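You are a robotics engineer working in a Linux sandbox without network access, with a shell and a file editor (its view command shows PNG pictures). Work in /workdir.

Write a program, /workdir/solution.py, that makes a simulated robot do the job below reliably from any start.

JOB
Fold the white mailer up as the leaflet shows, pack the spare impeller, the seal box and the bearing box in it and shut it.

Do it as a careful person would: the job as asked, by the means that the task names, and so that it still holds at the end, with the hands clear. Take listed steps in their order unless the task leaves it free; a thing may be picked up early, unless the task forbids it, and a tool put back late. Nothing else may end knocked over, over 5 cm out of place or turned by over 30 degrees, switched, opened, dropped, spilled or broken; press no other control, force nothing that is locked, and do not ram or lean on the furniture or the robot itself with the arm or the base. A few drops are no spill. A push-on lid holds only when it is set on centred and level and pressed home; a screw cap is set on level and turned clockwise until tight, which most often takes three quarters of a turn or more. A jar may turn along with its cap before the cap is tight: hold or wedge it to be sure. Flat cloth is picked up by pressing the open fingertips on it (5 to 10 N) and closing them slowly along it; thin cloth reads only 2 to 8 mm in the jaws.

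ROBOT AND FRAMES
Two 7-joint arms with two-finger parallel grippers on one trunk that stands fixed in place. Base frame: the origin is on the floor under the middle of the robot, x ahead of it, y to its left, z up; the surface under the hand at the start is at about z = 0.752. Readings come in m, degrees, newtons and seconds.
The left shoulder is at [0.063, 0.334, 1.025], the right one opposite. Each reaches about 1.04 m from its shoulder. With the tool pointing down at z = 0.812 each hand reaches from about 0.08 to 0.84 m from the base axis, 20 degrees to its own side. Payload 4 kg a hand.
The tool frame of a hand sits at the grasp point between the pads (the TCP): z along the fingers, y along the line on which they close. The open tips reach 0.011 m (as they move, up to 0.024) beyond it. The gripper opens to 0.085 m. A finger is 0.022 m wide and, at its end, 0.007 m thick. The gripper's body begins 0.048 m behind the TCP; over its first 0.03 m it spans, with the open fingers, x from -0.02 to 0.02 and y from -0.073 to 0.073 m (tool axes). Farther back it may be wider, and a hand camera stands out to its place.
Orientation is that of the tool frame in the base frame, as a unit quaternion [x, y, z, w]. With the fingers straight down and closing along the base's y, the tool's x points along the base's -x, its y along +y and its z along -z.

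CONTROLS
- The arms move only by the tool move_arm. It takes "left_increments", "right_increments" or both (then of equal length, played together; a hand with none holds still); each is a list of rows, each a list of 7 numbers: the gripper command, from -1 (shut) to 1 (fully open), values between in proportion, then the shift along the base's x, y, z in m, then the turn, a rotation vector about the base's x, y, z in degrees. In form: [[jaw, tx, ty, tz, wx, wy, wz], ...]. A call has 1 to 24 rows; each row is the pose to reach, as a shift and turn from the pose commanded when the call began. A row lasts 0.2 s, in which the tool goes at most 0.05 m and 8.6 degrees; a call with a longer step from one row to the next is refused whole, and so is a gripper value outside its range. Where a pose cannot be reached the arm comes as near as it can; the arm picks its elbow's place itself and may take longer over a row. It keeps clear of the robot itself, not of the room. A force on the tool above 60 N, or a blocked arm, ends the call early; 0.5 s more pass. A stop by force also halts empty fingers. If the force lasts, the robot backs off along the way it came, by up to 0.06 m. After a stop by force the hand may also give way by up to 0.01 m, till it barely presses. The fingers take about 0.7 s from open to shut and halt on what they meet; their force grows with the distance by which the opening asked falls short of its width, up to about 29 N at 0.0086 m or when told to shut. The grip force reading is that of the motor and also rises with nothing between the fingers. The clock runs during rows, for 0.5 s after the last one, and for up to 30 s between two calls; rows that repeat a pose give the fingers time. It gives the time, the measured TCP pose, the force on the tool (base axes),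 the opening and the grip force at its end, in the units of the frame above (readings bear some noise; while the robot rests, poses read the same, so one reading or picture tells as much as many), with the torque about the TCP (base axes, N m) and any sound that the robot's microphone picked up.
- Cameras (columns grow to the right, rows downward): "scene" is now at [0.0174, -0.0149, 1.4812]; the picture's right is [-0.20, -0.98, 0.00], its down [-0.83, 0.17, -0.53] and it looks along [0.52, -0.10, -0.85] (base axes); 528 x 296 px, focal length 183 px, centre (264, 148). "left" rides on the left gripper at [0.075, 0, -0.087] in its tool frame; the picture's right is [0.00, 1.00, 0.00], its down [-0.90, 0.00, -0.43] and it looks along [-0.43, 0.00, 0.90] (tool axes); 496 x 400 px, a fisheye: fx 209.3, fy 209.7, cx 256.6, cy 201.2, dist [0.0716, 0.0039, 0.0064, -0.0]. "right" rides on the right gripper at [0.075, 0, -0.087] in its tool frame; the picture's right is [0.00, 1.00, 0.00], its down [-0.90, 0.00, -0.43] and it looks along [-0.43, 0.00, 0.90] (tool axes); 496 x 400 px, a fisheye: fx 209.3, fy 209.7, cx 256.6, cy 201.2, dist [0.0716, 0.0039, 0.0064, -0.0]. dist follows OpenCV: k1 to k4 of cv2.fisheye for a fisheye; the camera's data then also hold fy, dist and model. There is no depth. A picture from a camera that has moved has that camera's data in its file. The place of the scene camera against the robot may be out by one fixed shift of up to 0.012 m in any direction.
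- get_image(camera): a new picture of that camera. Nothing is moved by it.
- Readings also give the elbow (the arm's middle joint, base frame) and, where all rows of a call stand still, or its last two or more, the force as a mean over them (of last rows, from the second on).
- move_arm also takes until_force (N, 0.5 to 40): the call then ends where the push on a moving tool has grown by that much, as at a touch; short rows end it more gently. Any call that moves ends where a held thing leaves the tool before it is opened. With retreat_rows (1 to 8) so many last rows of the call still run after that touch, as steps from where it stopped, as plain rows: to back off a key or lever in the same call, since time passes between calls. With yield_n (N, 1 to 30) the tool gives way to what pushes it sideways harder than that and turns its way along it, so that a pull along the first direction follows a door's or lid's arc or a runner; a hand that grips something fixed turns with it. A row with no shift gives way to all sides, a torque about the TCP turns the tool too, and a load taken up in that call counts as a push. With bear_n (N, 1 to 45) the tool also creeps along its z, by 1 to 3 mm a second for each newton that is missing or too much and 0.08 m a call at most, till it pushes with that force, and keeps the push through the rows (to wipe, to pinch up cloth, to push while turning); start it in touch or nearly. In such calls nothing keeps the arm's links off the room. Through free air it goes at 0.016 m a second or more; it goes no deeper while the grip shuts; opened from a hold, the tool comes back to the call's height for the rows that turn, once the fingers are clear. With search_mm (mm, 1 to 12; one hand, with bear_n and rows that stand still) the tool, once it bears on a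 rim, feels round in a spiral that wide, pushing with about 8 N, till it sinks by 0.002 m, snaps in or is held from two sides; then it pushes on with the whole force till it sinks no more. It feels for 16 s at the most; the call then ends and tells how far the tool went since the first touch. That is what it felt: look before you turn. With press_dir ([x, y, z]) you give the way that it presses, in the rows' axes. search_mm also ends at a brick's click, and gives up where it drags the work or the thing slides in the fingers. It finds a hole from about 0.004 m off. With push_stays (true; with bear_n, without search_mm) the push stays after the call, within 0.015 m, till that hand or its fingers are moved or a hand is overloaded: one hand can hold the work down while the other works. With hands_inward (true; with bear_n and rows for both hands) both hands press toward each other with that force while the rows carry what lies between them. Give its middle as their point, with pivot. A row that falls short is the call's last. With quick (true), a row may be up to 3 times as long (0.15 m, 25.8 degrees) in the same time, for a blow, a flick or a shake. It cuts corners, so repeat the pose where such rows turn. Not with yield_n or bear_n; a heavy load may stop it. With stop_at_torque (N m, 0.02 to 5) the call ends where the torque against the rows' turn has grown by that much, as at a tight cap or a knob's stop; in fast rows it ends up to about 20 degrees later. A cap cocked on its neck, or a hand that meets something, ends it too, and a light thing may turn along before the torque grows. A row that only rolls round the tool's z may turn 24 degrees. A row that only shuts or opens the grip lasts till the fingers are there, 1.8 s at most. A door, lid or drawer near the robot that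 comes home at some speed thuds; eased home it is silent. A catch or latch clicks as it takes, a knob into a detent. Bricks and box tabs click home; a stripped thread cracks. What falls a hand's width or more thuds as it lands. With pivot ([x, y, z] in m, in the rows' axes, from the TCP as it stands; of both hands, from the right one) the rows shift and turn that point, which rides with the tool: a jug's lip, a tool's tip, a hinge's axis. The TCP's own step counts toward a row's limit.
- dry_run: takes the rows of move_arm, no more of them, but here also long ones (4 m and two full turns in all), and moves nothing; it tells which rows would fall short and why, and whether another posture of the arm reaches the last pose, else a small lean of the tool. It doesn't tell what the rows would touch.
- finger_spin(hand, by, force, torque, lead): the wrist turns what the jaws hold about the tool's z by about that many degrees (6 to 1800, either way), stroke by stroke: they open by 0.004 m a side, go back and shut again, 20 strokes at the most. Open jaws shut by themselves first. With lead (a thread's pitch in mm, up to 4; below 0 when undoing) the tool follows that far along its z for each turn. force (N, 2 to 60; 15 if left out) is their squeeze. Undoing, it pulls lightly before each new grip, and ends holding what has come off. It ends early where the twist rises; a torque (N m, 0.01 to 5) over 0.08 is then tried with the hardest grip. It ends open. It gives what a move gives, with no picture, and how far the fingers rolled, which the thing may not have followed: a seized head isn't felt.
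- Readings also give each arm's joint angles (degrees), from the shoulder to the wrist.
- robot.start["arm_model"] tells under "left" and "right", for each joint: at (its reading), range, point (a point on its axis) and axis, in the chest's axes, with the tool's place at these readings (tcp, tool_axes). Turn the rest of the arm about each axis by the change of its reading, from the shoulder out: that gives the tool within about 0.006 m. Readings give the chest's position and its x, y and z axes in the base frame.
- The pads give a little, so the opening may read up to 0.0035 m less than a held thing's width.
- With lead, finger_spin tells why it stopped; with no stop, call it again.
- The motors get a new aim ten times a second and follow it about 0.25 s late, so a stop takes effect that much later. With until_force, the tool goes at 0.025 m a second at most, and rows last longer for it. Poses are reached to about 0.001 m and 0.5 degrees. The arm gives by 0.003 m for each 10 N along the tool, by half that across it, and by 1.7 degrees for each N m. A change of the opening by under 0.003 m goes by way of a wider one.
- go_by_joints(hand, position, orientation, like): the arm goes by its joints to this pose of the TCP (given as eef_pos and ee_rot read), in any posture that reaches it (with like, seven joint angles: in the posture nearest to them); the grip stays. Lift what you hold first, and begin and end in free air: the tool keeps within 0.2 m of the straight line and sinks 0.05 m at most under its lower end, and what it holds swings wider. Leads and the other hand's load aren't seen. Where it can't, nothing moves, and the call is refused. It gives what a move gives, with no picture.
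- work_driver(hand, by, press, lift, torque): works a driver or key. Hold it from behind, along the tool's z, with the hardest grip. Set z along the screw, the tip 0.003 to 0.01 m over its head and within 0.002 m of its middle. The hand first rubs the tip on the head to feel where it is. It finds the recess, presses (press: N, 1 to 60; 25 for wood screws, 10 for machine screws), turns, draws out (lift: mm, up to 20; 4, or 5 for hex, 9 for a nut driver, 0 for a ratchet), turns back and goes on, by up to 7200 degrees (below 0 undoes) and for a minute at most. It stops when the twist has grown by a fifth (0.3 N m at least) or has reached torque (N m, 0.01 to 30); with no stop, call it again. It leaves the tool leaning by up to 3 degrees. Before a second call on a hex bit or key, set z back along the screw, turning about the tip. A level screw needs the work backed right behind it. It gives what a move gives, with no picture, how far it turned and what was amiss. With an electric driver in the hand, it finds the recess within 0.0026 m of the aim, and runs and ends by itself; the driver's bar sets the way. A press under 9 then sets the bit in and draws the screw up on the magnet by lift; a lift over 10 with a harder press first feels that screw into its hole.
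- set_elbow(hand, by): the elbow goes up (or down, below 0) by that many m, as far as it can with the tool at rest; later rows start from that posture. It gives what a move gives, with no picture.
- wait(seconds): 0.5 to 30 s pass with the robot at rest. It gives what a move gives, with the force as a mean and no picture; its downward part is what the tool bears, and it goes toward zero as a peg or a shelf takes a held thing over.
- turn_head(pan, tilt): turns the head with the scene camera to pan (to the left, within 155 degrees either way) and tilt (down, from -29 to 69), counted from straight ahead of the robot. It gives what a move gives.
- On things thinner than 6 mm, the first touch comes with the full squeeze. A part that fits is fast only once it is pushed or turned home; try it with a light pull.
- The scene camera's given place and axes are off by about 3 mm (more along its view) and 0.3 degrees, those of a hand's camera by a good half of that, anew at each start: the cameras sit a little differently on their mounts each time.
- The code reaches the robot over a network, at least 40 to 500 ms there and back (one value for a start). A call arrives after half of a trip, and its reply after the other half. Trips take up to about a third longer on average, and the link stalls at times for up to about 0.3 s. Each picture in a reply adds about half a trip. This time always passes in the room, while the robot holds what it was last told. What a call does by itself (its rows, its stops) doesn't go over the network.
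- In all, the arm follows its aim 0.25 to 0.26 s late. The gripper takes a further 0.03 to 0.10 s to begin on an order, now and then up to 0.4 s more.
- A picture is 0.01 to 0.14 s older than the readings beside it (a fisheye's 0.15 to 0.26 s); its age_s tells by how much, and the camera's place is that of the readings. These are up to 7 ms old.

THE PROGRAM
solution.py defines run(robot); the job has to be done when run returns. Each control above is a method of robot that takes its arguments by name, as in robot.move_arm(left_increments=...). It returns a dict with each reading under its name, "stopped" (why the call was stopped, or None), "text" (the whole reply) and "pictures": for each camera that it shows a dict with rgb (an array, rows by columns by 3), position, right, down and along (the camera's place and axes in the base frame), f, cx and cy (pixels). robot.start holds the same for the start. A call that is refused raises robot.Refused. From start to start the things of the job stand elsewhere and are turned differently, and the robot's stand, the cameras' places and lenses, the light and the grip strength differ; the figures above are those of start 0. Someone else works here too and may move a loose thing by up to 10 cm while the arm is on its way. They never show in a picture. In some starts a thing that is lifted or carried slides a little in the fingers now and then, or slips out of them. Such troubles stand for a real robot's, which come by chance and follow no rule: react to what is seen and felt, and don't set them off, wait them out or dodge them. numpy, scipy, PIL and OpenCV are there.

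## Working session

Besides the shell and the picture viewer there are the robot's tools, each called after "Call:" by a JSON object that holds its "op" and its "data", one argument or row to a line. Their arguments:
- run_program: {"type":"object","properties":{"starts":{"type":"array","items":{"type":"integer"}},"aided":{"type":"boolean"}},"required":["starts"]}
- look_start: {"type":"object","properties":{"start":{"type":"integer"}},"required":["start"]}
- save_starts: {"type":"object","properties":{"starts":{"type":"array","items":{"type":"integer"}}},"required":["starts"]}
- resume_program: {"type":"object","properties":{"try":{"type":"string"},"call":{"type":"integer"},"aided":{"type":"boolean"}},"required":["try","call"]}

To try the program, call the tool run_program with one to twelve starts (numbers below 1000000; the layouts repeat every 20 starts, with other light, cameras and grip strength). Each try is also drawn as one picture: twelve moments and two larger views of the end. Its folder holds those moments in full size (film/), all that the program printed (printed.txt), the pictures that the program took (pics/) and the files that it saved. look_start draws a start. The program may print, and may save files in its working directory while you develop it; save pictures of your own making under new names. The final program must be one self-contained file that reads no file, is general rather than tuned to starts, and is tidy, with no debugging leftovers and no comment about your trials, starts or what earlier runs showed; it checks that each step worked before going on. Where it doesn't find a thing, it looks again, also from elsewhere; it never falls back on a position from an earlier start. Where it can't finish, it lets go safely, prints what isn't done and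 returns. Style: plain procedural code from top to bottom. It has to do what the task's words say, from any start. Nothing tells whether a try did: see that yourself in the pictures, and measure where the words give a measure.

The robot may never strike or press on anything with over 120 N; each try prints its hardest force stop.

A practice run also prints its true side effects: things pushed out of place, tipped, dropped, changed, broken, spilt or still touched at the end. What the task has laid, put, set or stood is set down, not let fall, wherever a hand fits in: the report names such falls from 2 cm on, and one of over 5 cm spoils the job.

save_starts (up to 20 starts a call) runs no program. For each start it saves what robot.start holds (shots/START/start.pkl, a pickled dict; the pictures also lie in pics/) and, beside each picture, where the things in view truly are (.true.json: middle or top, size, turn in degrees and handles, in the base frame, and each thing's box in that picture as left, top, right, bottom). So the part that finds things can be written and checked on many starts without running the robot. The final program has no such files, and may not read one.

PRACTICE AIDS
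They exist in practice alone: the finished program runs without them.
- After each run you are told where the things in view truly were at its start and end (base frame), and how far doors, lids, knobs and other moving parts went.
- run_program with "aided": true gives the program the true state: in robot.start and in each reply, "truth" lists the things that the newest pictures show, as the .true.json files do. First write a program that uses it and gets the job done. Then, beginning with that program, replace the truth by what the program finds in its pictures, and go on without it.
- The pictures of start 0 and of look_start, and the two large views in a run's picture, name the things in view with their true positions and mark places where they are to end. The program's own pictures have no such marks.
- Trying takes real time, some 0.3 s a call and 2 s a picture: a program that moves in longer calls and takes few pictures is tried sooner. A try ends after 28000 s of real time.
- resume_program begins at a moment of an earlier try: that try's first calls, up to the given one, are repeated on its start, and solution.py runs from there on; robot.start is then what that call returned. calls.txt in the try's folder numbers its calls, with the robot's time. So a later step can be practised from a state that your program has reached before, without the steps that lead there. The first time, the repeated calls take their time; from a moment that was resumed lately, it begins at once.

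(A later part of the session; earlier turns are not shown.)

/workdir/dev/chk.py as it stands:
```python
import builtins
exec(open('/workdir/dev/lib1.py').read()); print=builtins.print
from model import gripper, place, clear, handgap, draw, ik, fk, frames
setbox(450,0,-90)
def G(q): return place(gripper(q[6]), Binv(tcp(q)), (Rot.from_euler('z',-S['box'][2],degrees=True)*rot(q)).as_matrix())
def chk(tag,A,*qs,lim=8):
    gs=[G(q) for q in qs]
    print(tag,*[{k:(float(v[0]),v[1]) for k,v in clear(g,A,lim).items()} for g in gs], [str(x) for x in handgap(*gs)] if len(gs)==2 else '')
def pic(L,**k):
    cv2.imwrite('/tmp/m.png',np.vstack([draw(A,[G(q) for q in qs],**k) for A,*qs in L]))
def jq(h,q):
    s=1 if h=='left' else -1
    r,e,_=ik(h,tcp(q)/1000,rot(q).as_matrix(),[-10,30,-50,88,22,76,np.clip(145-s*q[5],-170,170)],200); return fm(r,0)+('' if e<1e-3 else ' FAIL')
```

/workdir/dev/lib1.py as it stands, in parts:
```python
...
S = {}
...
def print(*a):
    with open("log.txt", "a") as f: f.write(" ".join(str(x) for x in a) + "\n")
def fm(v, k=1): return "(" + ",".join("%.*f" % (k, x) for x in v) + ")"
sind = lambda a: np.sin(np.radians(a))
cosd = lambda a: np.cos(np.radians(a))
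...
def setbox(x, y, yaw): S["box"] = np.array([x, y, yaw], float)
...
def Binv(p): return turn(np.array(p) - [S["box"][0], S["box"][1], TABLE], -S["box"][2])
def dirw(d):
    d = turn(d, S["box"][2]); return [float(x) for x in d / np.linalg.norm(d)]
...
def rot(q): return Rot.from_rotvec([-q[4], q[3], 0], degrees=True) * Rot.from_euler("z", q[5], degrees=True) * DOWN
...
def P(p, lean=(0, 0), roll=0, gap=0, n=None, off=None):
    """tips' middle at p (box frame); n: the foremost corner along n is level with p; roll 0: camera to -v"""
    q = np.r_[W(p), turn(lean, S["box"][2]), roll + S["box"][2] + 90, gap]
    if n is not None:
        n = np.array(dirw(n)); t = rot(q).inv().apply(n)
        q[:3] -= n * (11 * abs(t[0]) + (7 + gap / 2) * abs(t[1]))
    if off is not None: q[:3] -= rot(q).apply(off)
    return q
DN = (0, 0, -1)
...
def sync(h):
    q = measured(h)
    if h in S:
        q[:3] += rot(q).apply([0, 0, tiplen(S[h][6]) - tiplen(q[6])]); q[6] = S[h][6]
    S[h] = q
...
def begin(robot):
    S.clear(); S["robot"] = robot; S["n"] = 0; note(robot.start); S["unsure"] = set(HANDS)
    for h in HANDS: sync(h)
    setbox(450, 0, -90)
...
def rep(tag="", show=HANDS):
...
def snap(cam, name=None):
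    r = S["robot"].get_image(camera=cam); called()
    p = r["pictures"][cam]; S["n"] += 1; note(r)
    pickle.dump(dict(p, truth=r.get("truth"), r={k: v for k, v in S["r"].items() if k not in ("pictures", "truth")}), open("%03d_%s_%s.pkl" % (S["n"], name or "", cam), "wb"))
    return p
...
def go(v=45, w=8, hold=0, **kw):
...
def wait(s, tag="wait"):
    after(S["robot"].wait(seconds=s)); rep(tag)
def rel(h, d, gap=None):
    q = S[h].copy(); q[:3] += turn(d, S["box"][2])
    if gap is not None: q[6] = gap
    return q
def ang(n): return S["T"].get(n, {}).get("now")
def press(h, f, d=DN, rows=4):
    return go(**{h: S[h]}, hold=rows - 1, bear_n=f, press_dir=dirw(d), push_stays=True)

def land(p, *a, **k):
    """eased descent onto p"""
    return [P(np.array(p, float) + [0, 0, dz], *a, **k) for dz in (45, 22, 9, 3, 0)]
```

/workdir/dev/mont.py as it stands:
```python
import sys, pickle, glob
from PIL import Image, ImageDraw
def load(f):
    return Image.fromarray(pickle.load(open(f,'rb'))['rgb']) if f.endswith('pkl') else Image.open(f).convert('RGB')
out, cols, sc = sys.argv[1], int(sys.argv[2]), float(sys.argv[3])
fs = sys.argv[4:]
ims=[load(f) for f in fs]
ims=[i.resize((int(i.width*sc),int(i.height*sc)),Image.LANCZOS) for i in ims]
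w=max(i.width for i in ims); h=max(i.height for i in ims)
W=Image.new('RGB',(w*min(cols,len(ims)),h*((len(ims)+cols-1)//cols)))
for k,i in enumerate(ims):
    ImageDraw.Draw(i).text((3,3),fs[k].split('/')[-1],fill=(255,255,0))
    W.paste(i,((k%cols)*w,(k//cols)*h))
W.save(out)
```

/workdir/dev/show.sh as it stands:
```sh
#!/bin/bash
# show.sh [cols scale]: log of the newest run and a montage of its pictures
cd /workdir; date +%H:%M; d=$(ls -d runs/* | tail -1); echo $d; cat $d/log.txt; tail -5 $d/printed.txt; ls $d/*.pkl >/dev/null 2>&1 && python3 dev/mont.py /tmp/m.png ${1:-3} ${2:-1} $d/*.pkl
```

```bash
cd /workdir/dev; cat >> lib1.py <<'E'
def under(p, n, lean, roll, s=17, gap=0):
    """the shut fingers pass behind the point p of a panel with normal n, s from their tips"""
    q = P(p, lean, roll, gap); R = rot(q); nw = np.array(dirw(n)); t = R.inv().apply(nw)
    k = np.array([11 * np.clip(t[0] * 4, -1, 1), 7 * np.clip(t[1] * 4, -1, 1), -s])
    q[:3] -= R.apply(k) + 1.35 * nw
    return q
E
cat > t.py <<'E'
from chk import *
H1=P([10,-22,2.7],(20,0),n=DN); H=P([150,-20,2.7],(45,0),n=DN)
def pt(th,U,r): return np.array([U,51.4+r*cosd(th),1.35+r*sind(th)])
def nn(th): return np.array([0,-sind(th),cosd(th)])
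L=[]
for th,U,r,le in((9,-78,210,(-62,0)),(20,-78,210,(-62,0)),(35,-78,210,(-62,3)),(50,-78,210,(-62,8)),(65,-78,210,(-60,12)),(82,-78,210,(-55,15)),(95,-60,205,(-50,20)),(108,-50,195,(-35,25)),(120,-40,150,(-20,25)),(125,-30,100,(-10,22)),(128,-30,62,(0,20)),(140,-30,60,(0,15)),(148,-30,60,(0,10))):
    A=dict(fw=89,lfe=-17,rfe=-17,bw=th,lid=-12*(th>145))
    q=under(pt(th,U,r),nn(th),le,90) if U==-78 else P(pt(th,U,r)-1.35*nn(th),le,90,n=nn(th))
    chk((th,r),A,q,H1 if th<85 else H); print('   ',fm(Binv(q[:3]),0),jq('left',q))
    if th in(9,65,108): L.append((A,q,H1 if th<85 else H))
pic(L,centre=(0,80,90),sc=0.7)
print(jq('right',P([0,-51.4,45],(0,0),-90)),jq('right',P([0,-51.4-25,36],(0,-35),-90)))
E
python3 t.py
```

```text
(9, 210) {'tf': (-0.5, 'pad+'), 'table': (5.3, 'pad+')} {'floor': (0.3, 'pad-'), 'table': (2.4, 'pad-')} ['240.5', 'out+', 'box']
    (-68,263,15) (-22,92,-67,51,8,58,96)
(20, 210) {'tf': (-0.1, 'pad+')} {'floor': (0.3, 'pad-'), 'table': (2.4, 'pad-')} ['231.2', 'out+', 'box']
    (-68,256,54) (-24,87,-67,55,7,57,93)
(35, 210) {'tf': (-0.1, 'pad+')} {'floor': (0.3, 'pad-'), 'table': (2.4, 'pad-')} ['209.8', 'pad+', 'box']
    (-68,230,103) (-25,82,-66,60,3,59,90)
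(50, 210) {'tf': (0.0, 'pad+')} {'floor': (0.3, 'pad-'), 'table': (2.4, 'pad-')} ['181.3', 'pad+', 'box']
    (-68,192,143) (-27,77,-65,64,-1,62,87)
(65, 210) {'tf': (0.1, 'pad+')} {'floor': (0.3, 'pad-'), 'table': (2.4, 'pad-')} ['152.1', 'pad+', 'box']
    (-68,144,172) (-29,71,-64,71,-3,62,83)
(82, 210) {'tf': (-2.3, 'pad+')} {'floor': (0.3, 'pad-'), 'table': (2.4, 'pad-')} ['112.7', 'pad+', 'wrist']
    (-63,85,198) (-30,62,-64,81,-5,61,79)
(95, 205) {'tf': (0.4, 'pad+')} {'row': (0.4, 'pad-'), 'table': (2.5, 'pad-')} ['248.2', 'pad-', 'out+']
    (-60,44,206) (-28,58,-62,83,-6,64,74)
(108, 195) {'tf': (0.2, 'pad+')} {'row': (0.4, 'pad-'), 'table': (2.5, 'pad-')} ['223.3', 'pad-', 'out+']
    (-50,0,190) (-19,52,-57,82,-1,71,63)
(120, 150) {'lid': (0.2, 'pad+')} {'row': (0.4, 'pad-'), 'table': (2.5, 'pad-')} ['198.2', 'pad-', 'out+']
    (-40,-17,135) (-7,52,-51,80,8,72,52)
(125, 100) {'lid': (-0.2, 'pad+')} {'row': (0.4, 'pad-'), 'table': (2.5, 'pad-')} ['164.3', 'cam', 'out+']
    (-30,-1,87) (3,55,-46,75,16,73,46)
(128, 62) {'bw': (0.3, 'pad+'), 'lid': (4.8, 'pad+')} {'row': (0.4, 'pad-'), 'table': (2.5, 'pad-')} ['129.1', 'cam', 'out+']
    (-30,17,53) (11,59,-42,68,22,79,41)
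(140, 60) {'bw': (-0.2, 'pad+'), 'lid': (6.5, 'pad+')} {'row': (0.4, 'pad-'), 'table': (2.5, 'pad-')} ['120.3', 'cam', 'out+']
    (-30,8,43) (11,56,-41,76,25,70,38)
(148, 60) {'bw': (-0.2, 'pad+'), 'lid': (6.5, 'pad+')} {'row': (0.4, 'pad-'), 'table': (2.5, 'pad-')} ['114.8', 'cam', 'out+']
    (-30,3,37) (12,53,-40,83,28,63,34)
(21,44,-37,98,33,50,17) (58,39,-16,124,87,42,-59)
```

View /tmp/m.png

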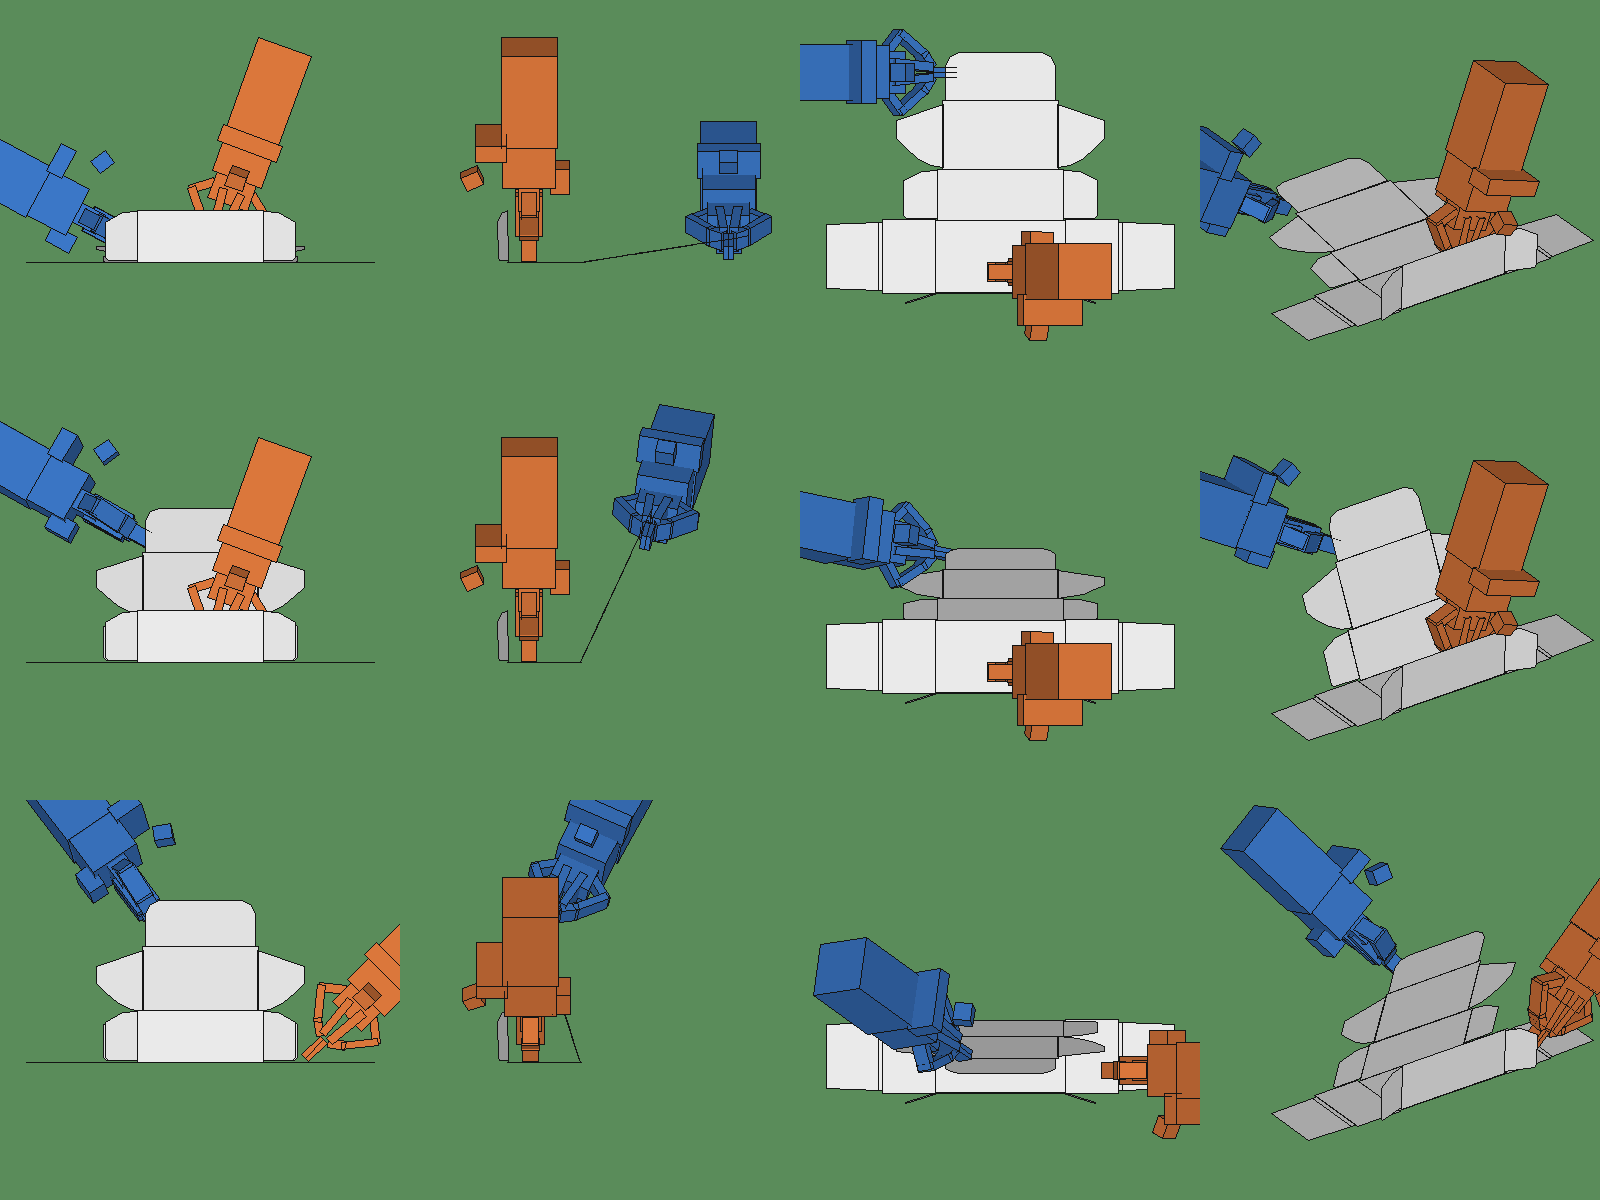

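```bash
cd /workdir; cat > dev/e9.py <<'E'
def pt(th,U,r): return np.array([U,51.4+r*cosd(th),1.35+r*sind(th)])
def nn(th): return np.array([0,-sind(th),cosd(th)])
def main(robot):
    begin(robot); setbox(454,0,-91)
    def fw(a,gap,r=45): return P([25,-51.4-r*sind(a),1.35+r*cosd(a)],(0,-a),-90,gap)
    LE=(-61,-10)
    go(right=[fw(0,40,130),fw(0,40,70),fw(0,40)], left=[P([-200,255,150],LE,90),P([-130,255,60],LE,90),P([-110,255,30],LE,90)])
    go(right=fw(0,0),left=P([-105,258,18],LE,90),hold=3); rep("pinch")
    go(right=fw(15,0),w=4); rep("15"); print(S["T"]["white mailer"])
    go(right=fw(30,0),w=4); rep("30"); snap("scene")
    go(left=P([-62,258,18],LE,90),v=20); rep("under")
    go(right=fw(0,0),w=4); rep("0")
    go(right=fw(0,30),hold=2); rep("open")
    H=(20,0)
    go(right=[fw(0,30,100),P([10,-22,110],H,n=DN),*land([10,-22,5],H,n=DN)]); rep("over")
    press("right",20); rep("press"); snap("scene")
    def at(th,U,r,le): return under(pt(th,U,r),nn(th),le,90,s=20) if U==-78 else P(pt(th,U,r)-1.35*nn(th),le,90,n=nn(th))
    go(left=[at(*a) for a in((20,-78,208,(-61,-8)),(30,-78,208,(-62,-3)),(40,-78,208,(-62,3)))],v=30); rep("40")
    go(left=[at(*a) for a in((52,-78,208,(-62,8)),(65,-78,208,(-60,12)),(76,-78,208,(-58,15)),(88,-55,200,(-54,18)))],v=30); rep("88"); snap("scene")
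    H=(45,0)
    go(right=[rel("right",[0,0,30]),P([20,-22,110],(30,0),n=DN),P([150,-20,100],H,n=DN),*land([150,-20,5],H,n=DN)]); rep("moved")
    press("right",20); rep("press")
    go(left=[at(*a) for a in((98,-52,198,(-48,20)),(110,-48,190,(-35,25)),(121,-40,150,(-20,25)))],v=30); rep("121")
    go(left=[at(*a) for a in((125,-30,100,(-10,22)),(128,-30,62,(0,20)))],v=30); rep("128"); snap("scene")
    go(left=at(135,-30,62,(0,15)),v=6); rep("135")
    for t in (143,148,152):
        go(left=at(t,-30,62,(0,10)),v=4); rep(str(t))
    snap("scene")
    wait(15)
    go(left=[at(*a) for a in((135,-30,62,(0,15)),(128,-30,62,(0,20)),(125,-30,100,(-10,22)),(121,-40,150,(-20,25)),(110,-48,190,(-35,25)),(95,-52,198,(-48,20)),(78,-55,200,(-54,18)))]); rep("rel"); wait(3)
    go(left=[rel("left",[-90,10,20]),P([-250,50,200])],right=[rel("right",[20,0,40]),P([230,-50,200])]); snap("scene"); rep("end")
E
cat dev/lib1.py dev/e9.py > solution.py
```

```text
(no output)
```

Call:
{"op": "resume_program", "data": {
  "try": "013_start14",
  "call": 26,
  "aided": true
}}

```text
start 14: the program ran to its end; ended at 120 s after 29 calls; force stops 0; side effects: none; picture: runs/019_start14/film.png
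truly, at the start (base frame, m): white mailer middle [0.436, -0.028, 0.753], turned -81.0 degrees; spare impeller middle [0.352, 0.368, 0.76], turned 37.0 degrees; white mailer inside top [0.44, -0.027, 0.755], turned -81.0 degrees; seal box middle [0.596, -0.29, 0.76], turned -121.0 degrees; bearing box middle [0.35, -0.283, 0.76], turned 121.0 degrees; white mailer right inner wall middle [0.469, -0.237, 0.753], turned to 0.0 degrees (shut 90.0, open 0.0); white mailer right wall top middle [0.463, -0.197, 0.753], turned to 0.0 degrees (shut 90.0, open 0.0); white mailer right outer wall middle [0.457, -0.157, 0.753], turned to -0.0 degrees (shut 90.0, open 0.0); white mailer right back ear middle [0.54, -0.125, 0.753], turned to 0.0 degrees (shut 90.0, open 0.0); white mailer left wall top middle [0.409, 0.142, 0.753], turned to 0.0 degrees (shut 90.0, open 0.0); white mailer left inner wall middle [0.403, 0.181, 0.753], turned to 0.0 degrees (shut 90.0, open 0.0); white mailer left outer wall middle [0.416, 0.102, 0.753], turned to -0.0 degrees (shut 90.0, open 0.0); white mailer right front ear middle [0.367, -0.153, 0.753], turned to -0.0 degrees (shut 90.0, open 0.0); white mailer left back ear middle [0.505, 0.097, 0.753], turned to 0.0 degrees (shut 90.0, open 0.0); white mailer right lid wing middle [0.626, -0.109, 0.753], turned to 0.0 degrees (shut 90.0, open 0.0); white mailer left front ear middle [0.332, 0.07, 0.753], turned to -0.0 degrees (shut 90.0, open 0.0)
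truly, at the end (base frame, m): white mailer middle [0.455, 0.0, 0.754], turned -91.0 degrees; spare impeller middle [0.352, 0.368, 0.76], turned 37.0 degrees; white mailer inside top [0.459, 0.0, 0.755], turned -91.0 degrees; seal box middle [0.596, -0.29, 0.76], turned -121.0 degrees; bearing box middle [0.35, -0.283, 0.76], turned 121.0 degrees; white mailer right front ear middle [0.397, -0.112, 0.789], turned to -12.0 degrees (shut 90.0, open 0.0); white mailer right inner wall middle [0.453, -0.212, 0.754], turned to 0.0 degrees (shut 90.0, open 0.0); white mailer right wall top middle [0.453, -0.172, 0.754], turned to 1.1 degrees (shut 90.0, open 0.0); white mailer left inner wall middle [0.458, 0.212, 0.754], turned to -0.0 degrees (shut 90.0, open 0.0); white mailer left wall top middle [0.457, 0.172, 0.754], turned to -0.0 degrees (shut 90.0, open 0.0); white mailer right outer wall middle [0.454, -0.131, 0.754], turned to -0.0 degrees (shut 90.0, open 0.0); white mailer left front ear middle [0.399, 0.113, 0.789], turned to -11.8 degrees (shut 90.0, open 0.0); white mailer left outer wall middle [0.457, 0.131, 0.754], turned to 0.1 degrees (shut 90.0, open 0.0); white mailer left back ear middle [0.544, 0.112, 0.754], turned to 0.1 degrees (shut 90.0, open 0.0); white mailer right back ear middle [0.541, -0.114, 0.754], turned to 0.1 degrees (shut 90.0, open 0.0); white mailer left lid wing middle [0.632, 0.107, 0.754], turned to 0.1 degrees (shut 90.0, open 0.0)
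truly, parts that move: white mailer right inner wall turns from 90 (shut) to 0 (open) degrees: 0 at the start, 0 to 0 on the way, 0 at the end; white mailer right wall top turns from 90 (shut) to 0 (open) degrees: 0 at the start, 0 to 1.1 on the way, 1.1 at the end; white mailer right outer wall turns from 90 (shut) to 0 (open) degrees: -0 at the start, -0.1 to 0.4 on the way, -0 at the end; white mailer right back ear turns from 90 (shut) to 0 (open) degrees: 0 at the start, 0 to 0.1 on the way, 0.1 at the end; white mailer left wall top turns from 90 (shut) to 0 (open) degrees: 0 at the start, 0 to 0 on the way, -0 at the end; white mailer left inner wall turns from 90 (shut) to 0 (open) degrees: 0 at the start, 0 to 0 on the way, -0 at the end; white mailer left outer wall turns from 90 (shut) to 0 (open) degrees: -0 at the start, -0 to 0.3 on the way, 0.1 at the end; white mailer right front ear turns from 90 (shut) to 0 (open) degrees: -0 at the start, -15.5 to -0 on the way, -12 at the end
```

```bash
cd /workdir; dev/show.sh 3 1
```

```text
17:28
runs/019_start14
pinch   L(-106,258,18)F(1,0,0) R(25,-50,47)F(-1,0,1)g2.8 | (-0,1,2) y-91 t0 fw=90 lfe=-16 rfe=-16 #2
15      L(-105,258,18)F(1,-0,-1) R(24,-61,45)F(-0,1,2)g3.1 | (-0,2,2) y-91 t0 fw=75 lfe=-16 rfe=-16 #3
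{'name': 'white mailer', 'centre': [0.456, 0.0, 0.754], 'size': [0.186, 0.103, 0.003], 'yaw': -91.0, 'tilt': 0, 'foot_top_z': [0.752, 0.755]}
30      L(-105,258,18)F(0,1,1) R(23,-73,42)F(0,-1,3)g2.6 | (-0,0,2) y-91 t0 fw=61 lfe=-11 rfe=-12 #4
under   L(-61,258,17)F(0,0,0) R(23,-73,42)F(1,-2,3)g2.6 | (-0,0,2) y-91 t0 fw=60 lfe=-11 rfe=-12 #6
0       L(-61,258,18)F(-0,-0,0) R(24,-51,47)F(1,-0,4)g2.6 | (-0,1,2) y-91 t0 fw=90 lfe=-12 rfe=-12 #7
open    L(-61,258,18)F(0,-0,0) R(24,-51,47)F(-0,0,-0)g29.9 | (-0,1,2) y-91 t0 fw=88 lfe=-12 rfe=-12 #8
over    L(-61,258,18)F(0,1,-0) R(9,-21,8)F(0,0,0) | (-0,1,2) y-91 t0 fw=88 lfe=-12 rfe=-12 #9
press   L(-61,258,18)F(0,-1,-0) R(9,-21,3)F(5,-4,19) | (-0,1,1) y-91 t0 fw=88 lfe=-12 rfe=-12 #10
40      L(-65,217,114)F(0,-0,-0) R(9,-21,3)F(4,-5,20) | (-0,1,1) y-91 t0 fw=88 lfe=-12 rfe=-12 #12
88      L(-56,68,200)F(-0,-1,-0) R(9,-20,3)F(4,-3,19) | (-0,1,1) y-91 t0 fw=88 lfe=-12 rfe=-12 #13
moved   L(-55,68,200)F(-0,0,-0) R(150,-21,6)F(2,-1,13) | (-0,1,2) y-91 t0 fw=88 lfe=-12 rfe=-12 #15
press   L(-55,68,200)F(0,0,1) R(150,-21,6)F(4,-4,19) | (-0,1,2) y-91 t0 fw=88 lfe=-12 rfe=-12 rwt=1 #16
121     L(-40,-18,133)F(1,0,-0) R(150,-21,6)F(3,-2,18) | (-0,1,2) y-91 t0 fw=88 lfe=-12 rfe=-12 rwt=1 #17
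128     L(-31,19,52)F(-0,-1,-0) R(150,-21,6)F(4,-4,18) | (-0,1,2) y-91 t0 fw=88 lfe=-12 rfe=-12 rwt=1 #18
135     L(-28,12,47)F(0,-1,-1) R(150,-21,6)F(3,-3,20) | (-0,1,2) y-91 t0 fw=88 lfe=-12 rfe=-12 rwt=1 #20
143     L(-29,6,42)F(-0,-0,-1) R(150,-21,6)F(4,-3,20) | (-0,1,2) y-91 t0 fw=88 lfe=-12 rfe=-12 rwt=1 #21
148     L(-29,2,36)F(0,0,0) R(150,-21,6)F(3,-3,20) | (-0,1,2) y-91 t0 fw=88 lfe=-12 rfe=-12 rwt=1 #22
152     L(-29,-1,33)F(0,0,0) R(149,-21,6)F(3,-2,20) | (-0,1,2) y-91 t0 fw=88 lfe=-12 rfe=-12 rwt=1 #23
wait    L(-29,-1,32)F(0,-0,0) R(149,-21,6)F(2,-4,19) | (-0,1,2) y-91 t0 fw=88 lfe=-12 rfe=-12 rwt=1 #25
rel     L(-54,101,195)F(-1,-0,0) R(149,-21,6)F(4,-3,21) | (-0,1,2) y-91 t0 fw=88 rfe=-12 rwt=1 #26
wait    L(-54,102,194)F(0,1,-0) R(149,-21,6)F(4,-2,21) | (-0,1,2) y-91 t0 fw=88 rfe=-12 rwt=1 #27
end     L(-249,51,199)F(1,0,0) R(231,-49,193)F(0,1,2) | (-0,1,2) y-91 t0 lfe=-12 rfe=-12 rwt=1 #29
```

```bash
cd /workdir; python3 - <<'E'
s=open('dev/e9.py').read()
a=s.index("    def fw("); b=s.index("    H=(20,0)")
s=s[:a]+'''    def fw(ph,gap,r=45):
        a=0.5*ph
        return P([45,51.4-102.8*cosd(ph)+r*sind(a),1.35+102.8*sind(ph)+r*cosd(a)],(10,a),-90,gap)
    LE=(-61,-10); H=(-25,0)
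    go(right=[fw(0,40,130),fw(0,40,70),fw(0,40)], left=[P([-60,95,130],H,90),*land([-60,95,5],H,90,n=DN)])
    press("left",15)
    go(right=fw(0,0),hold=3); rep("pinch")
    go(right=[fw(a,0) for a in range(6,55,6)]); rep("54"); snap("scene")
    go(right=[fw(a,0) for a in range(48,-1,-6)]); rep("0")
    go(left=[rel("left",[-10,0,35]),rel("left",[-70,10,80]),P([-200,150,130],(-45,0),90),P([-200,255,90],LE,90),P([-130,255,45],LE,90)]); rep("off"); snap("scene")
    go(left=P([-62,252,35],LE,90),v=25); rep("under")
    go(right=fw(0,30),hold=2); rep("open")
'''+s[b:].replace("(20,-78,208,(-61,-8)),","(22,-78,208,(-61,-8)),").replace("[*land","[*land").replace("land([150,-20,5]","land([150,-20,8]")
s=s.replace('''rep("40")''','''rep("40")
    if (ang("back wall") or 50)<15: return''')
open('dev/e9.py','w').write(s)
E
cat dev/lib1.py dev/e9.py > solution.py
```

```text
(no output)
```

Call:
{"op": "resume_program", "data": {
  "try": "013_start14",
  "call": 26,
  "aided": true
}}

```text
start 14: the program ran to its end; ended at 80 s after 14 calls; force stops 0; side effects: kit mailer is still touched; picture: runs/020_start14/film.png
truly, at the start (base frame, m): white mailer middle [0.436, -0.028, 0.753], turned -81.0 degrees; spare impeller middle [0.352, 0.368, 0.76], turned 37.0 degrees; white mailer inside top [0.44, -0.027, 0.755], turned -81.0 degrees; seal box middle [0.596, -0.29, 0.76], turned -121.0 degrees; bearing box middle [0.35, -0.283, 0.76], turned 121.0 degrees; white mailer right inner wall middle [0.469, -0.237, 0.753], turned to 0.0 degrees (shut 90.0, open 0.0); white mailer right wall top middle [0.463, -0.197, 0.753], turned to 0.0 degrees (shut 90.0, open 0.0); white mailer right outer wall middle [0.457, -0.157, 0.753], turned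 to -0.0 degrees (shut 90.0, open 0.0); white mailer right back ear middle [0.54, -0.125, 0.753], turned to 0.0 degrees (shut 90.0, open 0.0); white mailer left wall top middle [0.409, 0.142, 0.753], turned to 0.0 degrees (shut 90.0, open 0.0); white mailer left inner wall middle [0.403, 0.181, 0.753], turned to 0.0 degrees (shut 90.0, open 0.0); white mailer left outer wall middle [0.416, 0.102, 0.753], turned to -0.0 degrees (shut 90.0, open 0.0); white mailer right front ear middle [0.367, -0.153, 0.753], turned to -0.0 degrees (shut 90.0, open 0.0); white mailer left back ear middle [0.505, 0.097, 0.753], turned to 0.0 degrees (shut 90.0, open 0.0); white mailer right lid wing middle [0.626, -0.109, 0.753], turned to 0.0 degrees (shut 90.0, open 0.0); white mailer left front ear middle [0.332, 0.07, 0.753], turned to -0.0 degrees (shut 90.0, open 0.0)
truly, at the end (base frame, m): white mailer middle [0.455, -0.003, 0.753], turned -92.0 degrees; spare impeller middle [0.352, 0.368, 0.76], turned 37.0 degrees; white mailer inside top [0.459, -0.003, 0.755], turned -92.0 degrees; seal box middle [0.596, -0.29, 0.76], turned -121.0 degrees; bearing box middle [0.35, -0.283, 0.76], turned 121.0 degrees; white mailer front wall middle [0.402, -0.001, 0.791], turned to 87.4 degrees (shut 90.0, open 0.0); white mailer right front ear middle [0.392, -0.113, 0.789], turned to -15.5 degrees (shut 90.0, open 0.0); white mailer back wall middle [0.544, -0.006, 0.759], turned to 7.7 degrees (shut 90.0, open 0.0); white mailer left lid wing middle [0.634, 0.1, 0.769], turned to 0.7 degrees (shut 90.0, open 0.0); white mailer right outer wall middle [0.451, -0.134, 0.754], turned to 0.3 degrees (shut 90.0, open 0.0); white mailer left front ear middle [0.4, 0.111, 0.789], turned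 to -15.5 degrees (shut 90.0, open 0.0); white mailer tuck flap middle [0.714, -0.012, 0.779], turned to 0.1 degrees (shut 90.0, open 0.0); white mailer right back ear middle [0.538, -0.119, 0.758], turned to 0.1 degrees (shut 90.0, open 0.0); white mailer lid middle [0.631, -0.009, 0.769], turned to -1.3 degrees (shut 90.0, open 0.0); white mailer left outer wall middle [0.46, 0.128, 0.754], turned to 0.5 degrees (shut 90.0, open 0.0); white mailer right wall top middle [0.449, -0.175, 0.754], turned to 0.0 degrees (shut 90.0, open 0.0)
truly, parts that move: white mailer right inner wall turns from 90 (shut) to 0 (open) degrees: 0 at the start, 0 to 0 on the way, 0 at the end; white mailer right wall top turns from 90 (shut) to 0 (open) degrees: 0 at the start, 0 to 0 on the way, 0 at the end; white mailer right outer wall turns from 90 (shut) to 0 (open) degrees: -0 at the start, -0 to 0.5 on the way, 0.3 at the end; white mailer right back ear turns from 90 (shut) to 0 (open) degrees: 0 at the start, 0 to 0.1 on the way, 0.1 at the end; white mailer left wall top turns from 90 (shut) to 0 (open) degrees: 0 at the start, 0 to 0 on the way, 0 at the end; white mailer left inner wall turns from 90 (shut) to 0 (open) degrees: 0 at the start, 0 to 0 on the way, 0 at the end; white mailer left outer wall turns from 90 (shut) to 0 (open) degrees: -0 at the start, -0 to 0.7 on the way, 0.5 at the end; white mailer right front ear turns from 90 (shut) to 0 (open) degrees: -0 at the start, -15.5 to -0 on the way, -15.5 at the end
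```

```bash
cd /workdir; dev/show.sh 3 1
```

```text
17:29
runs/020_start14
pinch   L(-61,95,7)F(-2,-4,16) R(45,-52,46)F(1,0,-1)g2.9 | (-0,0,2) y-91 t0 fw=90 lfe=-16 rfe=-16 #3
54      L(-60,96,8)F(-1,-3,15) R(47,11,125)F(2,0,-4)g3.1 | (4,22,44) y-89 t52 bw=50 fw=65 lbe=1 lfe=-16 llw=1 lid=1 rfe=-16 #4
0       L(-61,95,7)F(-2,-3,14) R(45,-51,49)F(1,1,0)g2.8 | (1,0,3) y-91 t1 bw=2 fw=89 lbe=1 lfe=-16 llw=1 low=1 rfe=-16 #6
off     L(-130,254,36)F(0,-0,-0) R(46,-51,48)F(-1,0,0)g2.8 | (1,0,2) y-91 t1 bw=9 fw=90 lbe=1 lfe=-16 llw=1 rfe=-16 #7
under   L(-62,252,36)F(-1,-1,1) R(46,-51,48)F(1,-1,-0)g3.1 | (4,1,2) y-93 t1 bw=8 fw=90 lbe=1 lfe=-16 llw=1 lid=-1 rfe=-16 #9
open    L(-62,252,36)F(1,-0,0) R(46,-51,47)F(0,1,-0)g30.0 | (3,2,9) y-92 t8 bw=9 fw=88 lbe=1 lfe=-16 llw=1 lid=-1 rfe=-16 #10
over    L(-62,252,36)F(0,-0,0) R(10,-23,7)F(1,-0,1) | (3,1,3) y-92 t2 bw=9 fw=87 lfe=-16 llw=1 lid=-1 rfe=-16 #11
press   L(-62,252,36)F(0,-0,-1) R(10,-22,3)F(4,-3,19) | (3,1,1) y-92 t0 bw=8 fw=87 lfe=-16 llw=1 lid=-1 rfe=-16 #12
40      L(-66,217,116)F(0,0,0) R(10,-22,3)F(4,-3,19) | (3,1,1) y-92 t0 bw=8 fw=87 lfe=-16 llw=1 lid=-1 rfe=-16 #14
```

```bash
cd /workdir; python3 - <<'E'
s=open('dev/e9.py').read()
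s=s.replace("a=0.5*ph","a=0.45*ph").replace("H=(-25,0)","H=(-25,15)").replace("[-60,95,130]","[-60,105,130]").replace("[-60,95,5]","[-60,105,6]").replace('press("left",15)','press("left",22)')
s=s.replace("range(6,55,6)","range(6,73,6)").replace("range(48,-1,-6)","range(66,-1,-6)")
s=s.replace("P([-130,255,45],LE,90)","P([-130,245,35],LE,90)").replace("[-62,252,35]","[-62,245,28]").replace("(22,-78,208,(-61,-8)),","(16,-78,208,(-61,-9)),(24,-78,208,(-61,-7)),").replace("(30,-78","(32,-78")
open('dev/e9.py','w').write(s)
E
cat dev/lib1.py dev/e9.py > solution.py
```

```text
(no output)
```

Call:
{"op": "resume_program", "data": {
  "try": "013_start14",
  "call": 26,
  "aided": true
}}

```text
start 14: the program ran to its end; ended at 81 s after 14 calls; force stops 0; side effects: kit mailer is still touched; picture: runs/021_start14/film.png
truly, at the start (base frame, m): white mailer middle [0.436, -0.028, 0.753], turned -81.0 degrees; spare impeller middle [0.352, 0.368, 0.76], turned 37.0 degrees; white mailer inside top [0.44, -0.027, 0.755], turned -81.0 degrees; seal box middle [0.596, -0.29, 0.76], turned -121.0 degrees; bearing box middle [0.35, -0.283, 0.76], turned 121.0 degrees; white mailer right inner wall middle [0.469, -0.237, 0.753], turned to 0.0 degrees (shut 90.0, open 0.0); white mailer right wall top middle [0.463, -0.197, 0.753], turned to 0.0 degrees (shut 90.0, open 0.0); white mailer right outer wall middle [0.457, -0.157, 0.753], turned to -0.0 degrees (shut 90.0, open 0.0); white mailer right back ear middle [0.54, -0.125, 0.753], turned to 0.0 degrees (shut 90.0, open 0.0); white mailer left wall top middle [0.409, 0.142, 0.753], turned to 0.0 degrees (shut 90.0, open 0.0); white mailer left inner wall middle [0.403, 0.181, 0.753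], turned to 0.0 degrees (shut 90.0, open 0.0); white mailer left outer wall middle [0.416, 0.102, 0.753], turned to -0.0 degrees (shut 90.0, open 0.0); white mailer right front ear middle [0.367, -0.153, 0.753], turned to -0.0 degrees (shut 90.0, open 0.0); white mailer left back ear middle [0.505, 0.097, 0.753], turned to 0.0 degrees (shut 90.0, open 0.0); white mailer right lid wing middle [0.626, -0.109, 0.753], turned to 0.0 degrees (shut 90.0, open 0.0); white mailer left front ear middle [0.332, 0.07, 0.753], turned to -0.0 degrees (shut 90.0, open 0.0)
truly, at the end (base frame, m): white mailer middle [0.455, -0.006, 0.753], turned -95.0 degrees; spare impeller middle [0.352, 0.368, 0.76], turned 37.0 degrees; white mailer inside top [0.459, -0.006, 0.755], turned -95.0 degrees; seal box middle [0.596, -0.29, 0.76], turned -121.0 degrees; bearing box middle [0.35, -0.283, 0.76], turned 121.0 degrees; white mailer front wall middle [0.401, -0.001, 0.791], turned to 86.6 degrees (shut 90.0, open 0.0); white mailer right front ear middle [0.386, -0.112, 0.789], turned to -15.5 degrees (shut 90.0, open 0.0); white mailer left lid wing middle [0.636, 0.089, 0.779], turned to 1.1 degrees (shut 90.0, open 0.0); white mailer back wall middle [0.543, -0.013, 0.761], turned to 12.0 degrees (shut 90.0, open 0.0); white mailer right outer wall middle [0.444, -0.136, 0.754], turned to 0.1 degrees (shut 90.0, open 0.0); white mailer left front ear middle [0.405, 0.111, 0.789], turned to -15.5 degrees (shut 90.0, open 0.0); white mailer tuck flap middle [0.71, -0.027, 0.796], turned to 0.1 degrees (shut 90.0, open 0.0); white mailer right back ear middle [0.532, -0.125, 0.761], turned to 0.1 degrees (shut 90.0, open 0.0); white mailer left outer wall middle [0.466, 0.125,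 0.754], turned to 0.3 degrees (shut 90.0, open 0.0); white mailer lid middle [0.628, -0.02, 0.779], turned to -0.4 degrees (shut 90.0, open 0.0); white mailer right wall top middle [0.44, -0.177, 0.754], turned to 0.0 degrees (shut 90.0, open 0.0)
truly, parts that move: white mailer right inner wall turns from 90 (shut) to 0 (open) degrees: 0 at the start, 0 to 0 on the way, 0 at the end; white mailer right wall top turns from 90 (shut) to 0 (open) degrees: 0 at the start, 0 to 0 on the way, 0 at the end; white mailer right outer wall turns from 90 (shut) to 0 (open) degrees: -0 at the start, -0 to 0.4 on the way, 0.1 at the end; white mailer right back ear turns from 90 (shut) to 0 (open) degrees: 0 at the start, 0 to 0.1 on the way, 0.1 at the end; white mailer left wall top turns from 90 (shut) to 0 (open) degrees: 0 at the start, 0 to 0 on the way, 0 at the end; white mailer left inner wall turns from 90 (shut) to 0 (open) degrees: 0 at the start, 0 to 0 on the way, 0 at the end; white mailer left outer wall turns from 90 (shut) to 0 (open) degrees: -0 at the start, -0 to 0.7 on the way, 0.3 at the end; white mailer right front ear turns from 90 (shut) to 0 (open) degrees: -0 at the start, -15.5 to -0 on the way, -15.5 at the end
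```

```bash
cd /workdir; dev/show.sh 3 1
```

```text
17:31
runs/021_start14
pinch   L(-61,104,7)F(-4,-6,23) R(45,-52,46)F(1,-0,0)g3.3 | (-0,0,2) y-91 t0 fw=90 lfe=-16 rfe=-16 #3
54      L(-60,105,8)F(-3,-4,22) R(47,43,138)F(3,-2,-2)g3.3 | (4,36,52) y-88 t68 bw=67 fw=55 lbe=1 lfe=-16 llw=1 lid=1 rfe=-16 #4
0       L(-61,105,7)F(-4,-5,21) R(45,-51,48)F(3,-0,2)g2.7 | (1,0,3) y-91 t1 bw=1 fw=89 lbe=2 lfe=-16 llw=1 low=1 rfe=-16 #6
off     L(-130,245,22)F(1,-0,0) R(45,-51,47)F(-0,-0,0)g2.7 | (1,0,2) y-91 t0 bw=10 fw=90 lbe=1 lfe=-16 llw=1 rfe=-16 #7
under   L(-63,246,29)F(-3,2,-0) R(47,-52,47)F(3,-2,0)g3.9 | (5,1,2) y-94 t0 bw=12 fw=91 lbe=1 lfe=-16 llw=1 rfe=-16 #9
open    L(-62,245,29)F(0,-0,0) R(45,-51,47)F(-0,0,-0)g30.3 | (6,2,12) y-95 t12 bw=12 fw=88 lbe=1 lfe=-16 llw=1 rfe=-16 #10
over    L(-61,245,29)F(-1,0,-1) R(10,-22,8)F(0,-0,1) | (6,1,4) y-95 t2 bw=12 fw=87 lbe=1 lfe=-16 llw=1 rfe=-16 #11
press   L(-61,244,29)F(1,-0,-0) R(10,-22,3)F(4,-5,21) | (6,1,1) y-95 t0 bw=12 fw=87 lbe=1 lfe=-16 llw=1 rfe=-16 #12
40      L(-65,216,115)F(-0,-0,-0) R(10,-22,3)F(4,-4,19) | (6,1,1) y-95 t0 bw=12 fw=87 lfe=-16 llw=1 rfe=-16 #14
```

```bash
cd /workdir; cat >> dev/lib1.py <<'E'
def release(h, d=(0, 0, 35)):
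    go(**{h: rel(h, d)}); sync(h); S["unsure"].discard(h)
E
python3 - <<'E'
s=open('dev/e9.py').read()
s=s.replace("range(6,73,6)","range(6,61,6)")
a=s.index("    go(right=[fw(a,0) for a in range(66"); b=s.index('    go(left=P([-62,245,28]')
s=s[:a]+'''    go(right=[fw(a,0) for a in range(54,25,-7)]); release("left",(-15,10,35))
    go(left=[rel("left",[-70,10,50]),P([-210,150,110],(-45,0),90),P([-210,245,80],LE,90)]); rep("off")
    go(right=[fw(a,0) for a in range(18,-1,-6)],left=[P([-160,245,50],LE,90),P([-130,245,35],LE,90)]); rep("0"); snap("scene")
'''+s[b:]
s=s.replace('go(right=[rel("right",[0,0,30]),P([20','release("right"); go(right=[P([20')
open('dev/e9.py','w').write(s)
E
cat dev/lib1.py dev/e9.py > solution.py
```

```text
(no output)
```

Call:
{"op": "resume_program", "data": {
  "try": "013_start14",
  "call": 26,
  "aided": true
}}

```text
start 14: the program ran to its end; ended at 81 s after 16 calls; force stops 0; side effects: kit mailer is still touched; picture: runs/022_start14/film.png
truly, at the start (base frame, m): white mailer middle [0.436, -0.028, 0.753], turned -81.0 degrees; spare impeller middle [0.352, 0.368, 0.76], turned 37.0 degrees; white mailer inside top [0.44, -0.027, 0.755], turned -81.0 degrees; seal box middle [0.596, -0.29, 0.76], turned -121.0 degrees; bearing box middle [0.35, -0.283, 0.76], turned 121.0 degrees; white mailer right inner wall middle [0.469, -0.237, 0.753], turned to 0.0 degrees (shut 90.0, open 0.0); white mailer right wall top middle [0.463, -0.197, 0.753], turned to 0.0 degrees (shut 90.0, open 0.0); white mailer right outer wall middle [0.457, -0.157, 0.753], turned to -0.0 degrees (shut 90.0, open 0.0); white mailer right back ear middle [0.54, -0.125, 0.753], turned to 0.0 degrees (shut 90.0,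 open 0.0); white mailer left wall top middle [0.409, 0.142, 0.753], turned to 0.0 degrees (shut 90.0, open 0.0); white mailer left inner wall middle [0.403, 0.181, 0.753], turned to 0.0 degrees (shut 90.0, open 0.0); white mailer left outer wall middle [0.416, 0.102, 0.753], turned to -0.0 degrees (shut 90.0, open 0.0); white mailer right front ear middle [0.367, -0.153, 0.753], turned to -0.0 degrees (shut 90.0, open 0.0); white mailer left back ear middle [0.505, 0.097, 0.753], turned to 0.0 degrees (shut 90.0, open 0.0); white mailer right lid wing middle [0.626, -0.109, 0.753], turned to 0.0 degrees (shut 90.0, open 0.0); white mailer left front ear middle [0.332, 0.07, 0.753], turned to -0.0 degrees (shut 90.0, open 0.0)
truly, at the end (base frame, m): white mailer middle [0.451, -0.002, 0.753], turned -97.0 degrees; spare impeller middle [0.352, 0.368, 0.76], turned 37.0 degrees; white mailer inside top [0.455, -0.003, 0.755], turned -97.0 degrees; seal box middle [0.596, -0.29, 0.76], turned -121.0 degrees; bearing box middle [0.35, -0.283, 0.76], turned 121.0 degrees; white mailer front wall middle [0.398, 0.004, 0.791], turned to 87.1 degrees (shut 90.0, open 0.0); white mailer left lid wing middle [0.635, 0.086, 0.781], turned to -1.3 degrees (shut 90.0, open 0.0); white mailer right front ear middle [0.378, -0.106, 0.789], turned to -15.5 degrees (shut 90.0, open 0.0); white mailer back wall middle [0.538, -0.013, 0.762], turned to 13.6 degrees (shut 90.0, open 0.0); white mailer right outer wall middle [0.435, -0.132, 0.754], turned to 0.1 degrees (shut 90.0, open 0.0); white mailer left front ear middle [0.405, 0.116, 0.789], turned to -15.5 degrees (shut 90.0, open 0.0); white mailer right back ear middle [0.523, -0.125, 0.762], turned to 0.1 degrees (shut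 90.0, open 0.0); white mailer tuck flap middle [0.704, -0.033, 0.801], turned to -0.1 degrees (shut 90.0, open 0.0); white mailer lid middle [0.622, -0.023, 0.782], turned to -0.9 degrees (shut 90.0, open 0.0); white mailer left outer wall middle [0.466, 0.128, 0.754], turned to 0.1 degrees (shut 90.0, open 0.0); white mailer right wall top middle [0.43, -0.173, 0.754], turned to 0.0 degrees (shut 90.0, open 0.0)
truly, parts that move: white mailer right inner wall turns from 90 (shut) to 0 (open) degrees: 0 at the start, 0 to 0 on the way, 0 at the end; white mailer right wall top turns from 90 (shut) to 0 (open) degrees: 0 at the start, 0 to 0 on the way, 0 at the end; white mailer right outer wall turns from 90 (shut) to 0 (open) degrees: -0 at the start, -0 to 0.4 on the way, 0.1 at the end; white mailer right back ear turns from 90 (shut) to 0 (open) degrees: 0 at the start, 0 to 0.1 on the way, 0.1 at the end; white mailer left wall top turns from 90 (shut) to 0 (open) degrees: 0 at the start, 0 to 0 on the way, 0 at the end; white mailer left inner wall turns from 90 (shut) to 0 (open) degrees: 0 at the start, 0 to 0 on the way, 0 at the end; white mailer left outer wall turns from 90 (shut) to 0 (open) degrees: -0 at the start, -0 to 1.2 on the way, 0.1 at the end; white mailer right front ear turns from 90 (shut) to 0 (open) degrees: -0 at the start, -15.5 to -0 on the way, -15.5 at the end
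```

```bash
cd /workdir; dev/show.sh 3 1
```

```text
17:32
runs/022_start14
pinch   L(-61,104,7)F(-4,-6,23) R(45,-52,46)F(1,-0,0)g3.3 | (-0,0,2) y-91 t0 fw=90 lfe=-16 rfe=-16 #3
54      L(-60,105,8)F(-4,-5,23) R(48,20,131)F(2,-1,-2)g3.3 | (4,26,48) y-89 t57 bw=55 fw=60 lbe=1 lfe=-16 llw=1 lid=2 rfe=-16 #4
off     L(-209,245,80)F(0,-0,0) R(46,-32,91)F(0,-1,-0)g2.8 | (1,5,25) y-90 t25 bw=25 fw=76 lbe=1 lfe=-16 llw=1 rfe=-16 #8
0       L(-131,245,35)F(0,0,0) R(46,-52,47)F(0,-0,0)g2.8 | (1,0,2) y-91 t0 bw=19 fw=90 lbe=1 lfe=-16 llw=1 rfe=-16 #9
under   L(-69,249,29)F(-8,5,2) R(49,-56,46)F(6,-6,1)g3.9 | (7,-4,2) y-94 t0 bw=18 fw=92 lbe=1 lfe=-16 llw=2 rfe=-16 #11
open    L(-62,244,27)F(-0,-0,0) R(45,-52,47)F(-0,-1,-0)g30.4 | (11,-14,3) y-95 t2 bw=19 fw=93 lbe=1 lfe=-16 llw=1 rfe=-16 #12
over    L(-62,244,27)F(-0,1,-0) R(10,-22,7)F(-1,0,0) | (3,-3,4) y-97 t2 bw=16 fw=87 lbe=1 lfe=-16 llw=-1 rfe=-16 #13
press   L(-62,244,28)F(0,-1,0) R(11,-21,3)F(5,-5,20) | (2,-3,1) y-97 t0 bw=14 fw=87 lbe=1 lfe=-16 llw=-1 lid=-1 rfe=-16 #14
40      L(-65,217,114)F(0,-0,-0) R(10,-21,3)F(5,-4,19) | (2,-3,1) y-97 t0 bw=14 fw=87 lfe=-16 llw=-1 lid=-1 rfe=-16 #16
```

```bash
cd /workdir/dev; cat > t.py <<'E'
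from chk import *
H1=P([10,-22,2.7],(20,0),n=DN); H=P([150,-20,2.7],(45,0),n=DN)
def pt(th,U,r): return np.array([U,51.4+r*cosd(th),1.35+r*sind(th)])
def nn(th): return np.array([0,-sind(th),cosd(th)])
for th in (12,19,27):
    chk(('in',th),dict(fw=89,bw=th),P([-60,250,22],(-52,0)),H1)
for th,U,r,le in((14,-78,208,(-52,0)),(20,-78,208,(-52,0)),(35,-78,208,(-52,3)),(50,-78,208,(-52,6)),(65,-78,208,(-52,10)),(78,-78,208,(-52,12)),(88,-55,200,(-50,14)),(98,-55,198,(-50,16)),(110,-55,192,(-48,20)),(122,-50,180,(-35,24)),(125,-40,140,(-15,24)),(127,-30,100,(-5,22)),(129,-30,62,(0,20)),(140,-30,60,(0,15)),(148,-30,60,(0,10))):
    A=dict(fw=89,lfe=-17,rfe=-17,bw=th,lid=-12*(th>145))
    q=under(pt(th,U,r),nn(th),le,0,s=20) if U==-78 else P(pt(th,U,r)-1.35*nn(th),le,0,n=nn(th))
    chk((th,r),A,q,H1 if th<90 else H,lim=15); print('   ',fm(Binv(q[:3]),0),jq('left',q))
E
python3 t.py | sed "s/{'floor.*} / /; s/{'row.*} / /"
```

```text
('in', 12) {'tf': (-3.8, 'pad-')}  ['208.3', 'cam', 'out+']
('in', 19) {'tf': (-1.1, 'fin-')}  ['208.3', 'cam', 'out+']
('in', 27) {'tf': (4.3, 'out-')}  ['208.3', 'cam', 'out+']
(14, 208) {'tf': (-0.3, 'pad-')}  ['223.6', 'cam', 'box']
    (-67,264,33) (-20,85,-65,53,16,57,175)
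(20, 208) {'tf': (-0.1, 'pad-')}  ['220.0', 'cam', 'out+']
    (-67,258,53) (-20,81,-63,55,12,57,175)
(35, 208) {'tf': (-0.0, 'pad-')}  ['207.8', 'pad-', 'box']
    (-66,232,101) (-21,75,-61,59,7,60,173)
(50, 208) {'tf': (0.0, 'pad-')}  ['178.8', 'pad-', 'box']
    (-66,195,141) (-23,70,-61,65,4,61,170)
(65, 208) {'lid': (12.1, 'pad+'), 'tf': (0.1, 'pad-')}  ['149.3', 'pad-', 'box']
    (-66,148,170) (-26,66,-62,71,0,62,168)
(78, 208) {'lid': (12.8, 'pad+'), 'tf': (-1.3, 'pad-')}  ['120.6', 'pad-', 'wrist']
    (-63,103,189) (-28,61,-63,79,-2,60,167)
(88, 200) {'tf': (0.2, 'pad+')}  ['98.2', 'pad-', 'wrist']
    (-55,71,201) (-28,58,-63,83,-4,59,165)
(98, 198) {'tf': (0.2, 'pad+')}  ['240.7', 'pad-', 'out+']
    (-55,37,199) (-30,56,-64,89,-5,57,165)
(110, 192) {'tf': (0.3, 'pad+')}  ['229.7', 'pad-', 'out+']
    (-55,-2,186) (-30,56,-63,93,-5,57,164)
(122, 180) {'lid': (6.4, 'pad+'), 'tf': (-0.2, 'pad+')}  ['215.7', 'pad-', 'out+']
    (-50,-35,160) (-21,51,-58,92,-0,61,154)
(125, 140) {'lid': (0.4, 'pad+')}  ['196.0', 'out-', 'out+']
    (-40,-22,121) (-3,52,-50,80,11,72,139)
(127, 100) {'lid': (0.4, 'pad+')}  ['159.5', 'out-', 'out+']
    (-30,-3,86) (7,56,-45,72,18,77,133)
(129, 62) {'bw': (-0.0, 'pad-'), 'lid': (1.9, 'pad-')}  ['145.2', 'out-', 'out+']
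    (-30,18,54) (11,59,-42,68,22,79,131)
(140, 60) {'bw': (0.0, 'pad+'), 'lid': (3.2, 'pad+')}  ['140.1', 'out-', 'out+']
    (-30,9,45) (11,56,-41,76,25,71,128)
(148, 60) {'bw': (0.1, 'pad-'), 'lid': (3.1, 'pad-')}  ['137.5', 'out-', 'out+']
    (-30,3,38) (12,53,-40,83,28,63,124)
```

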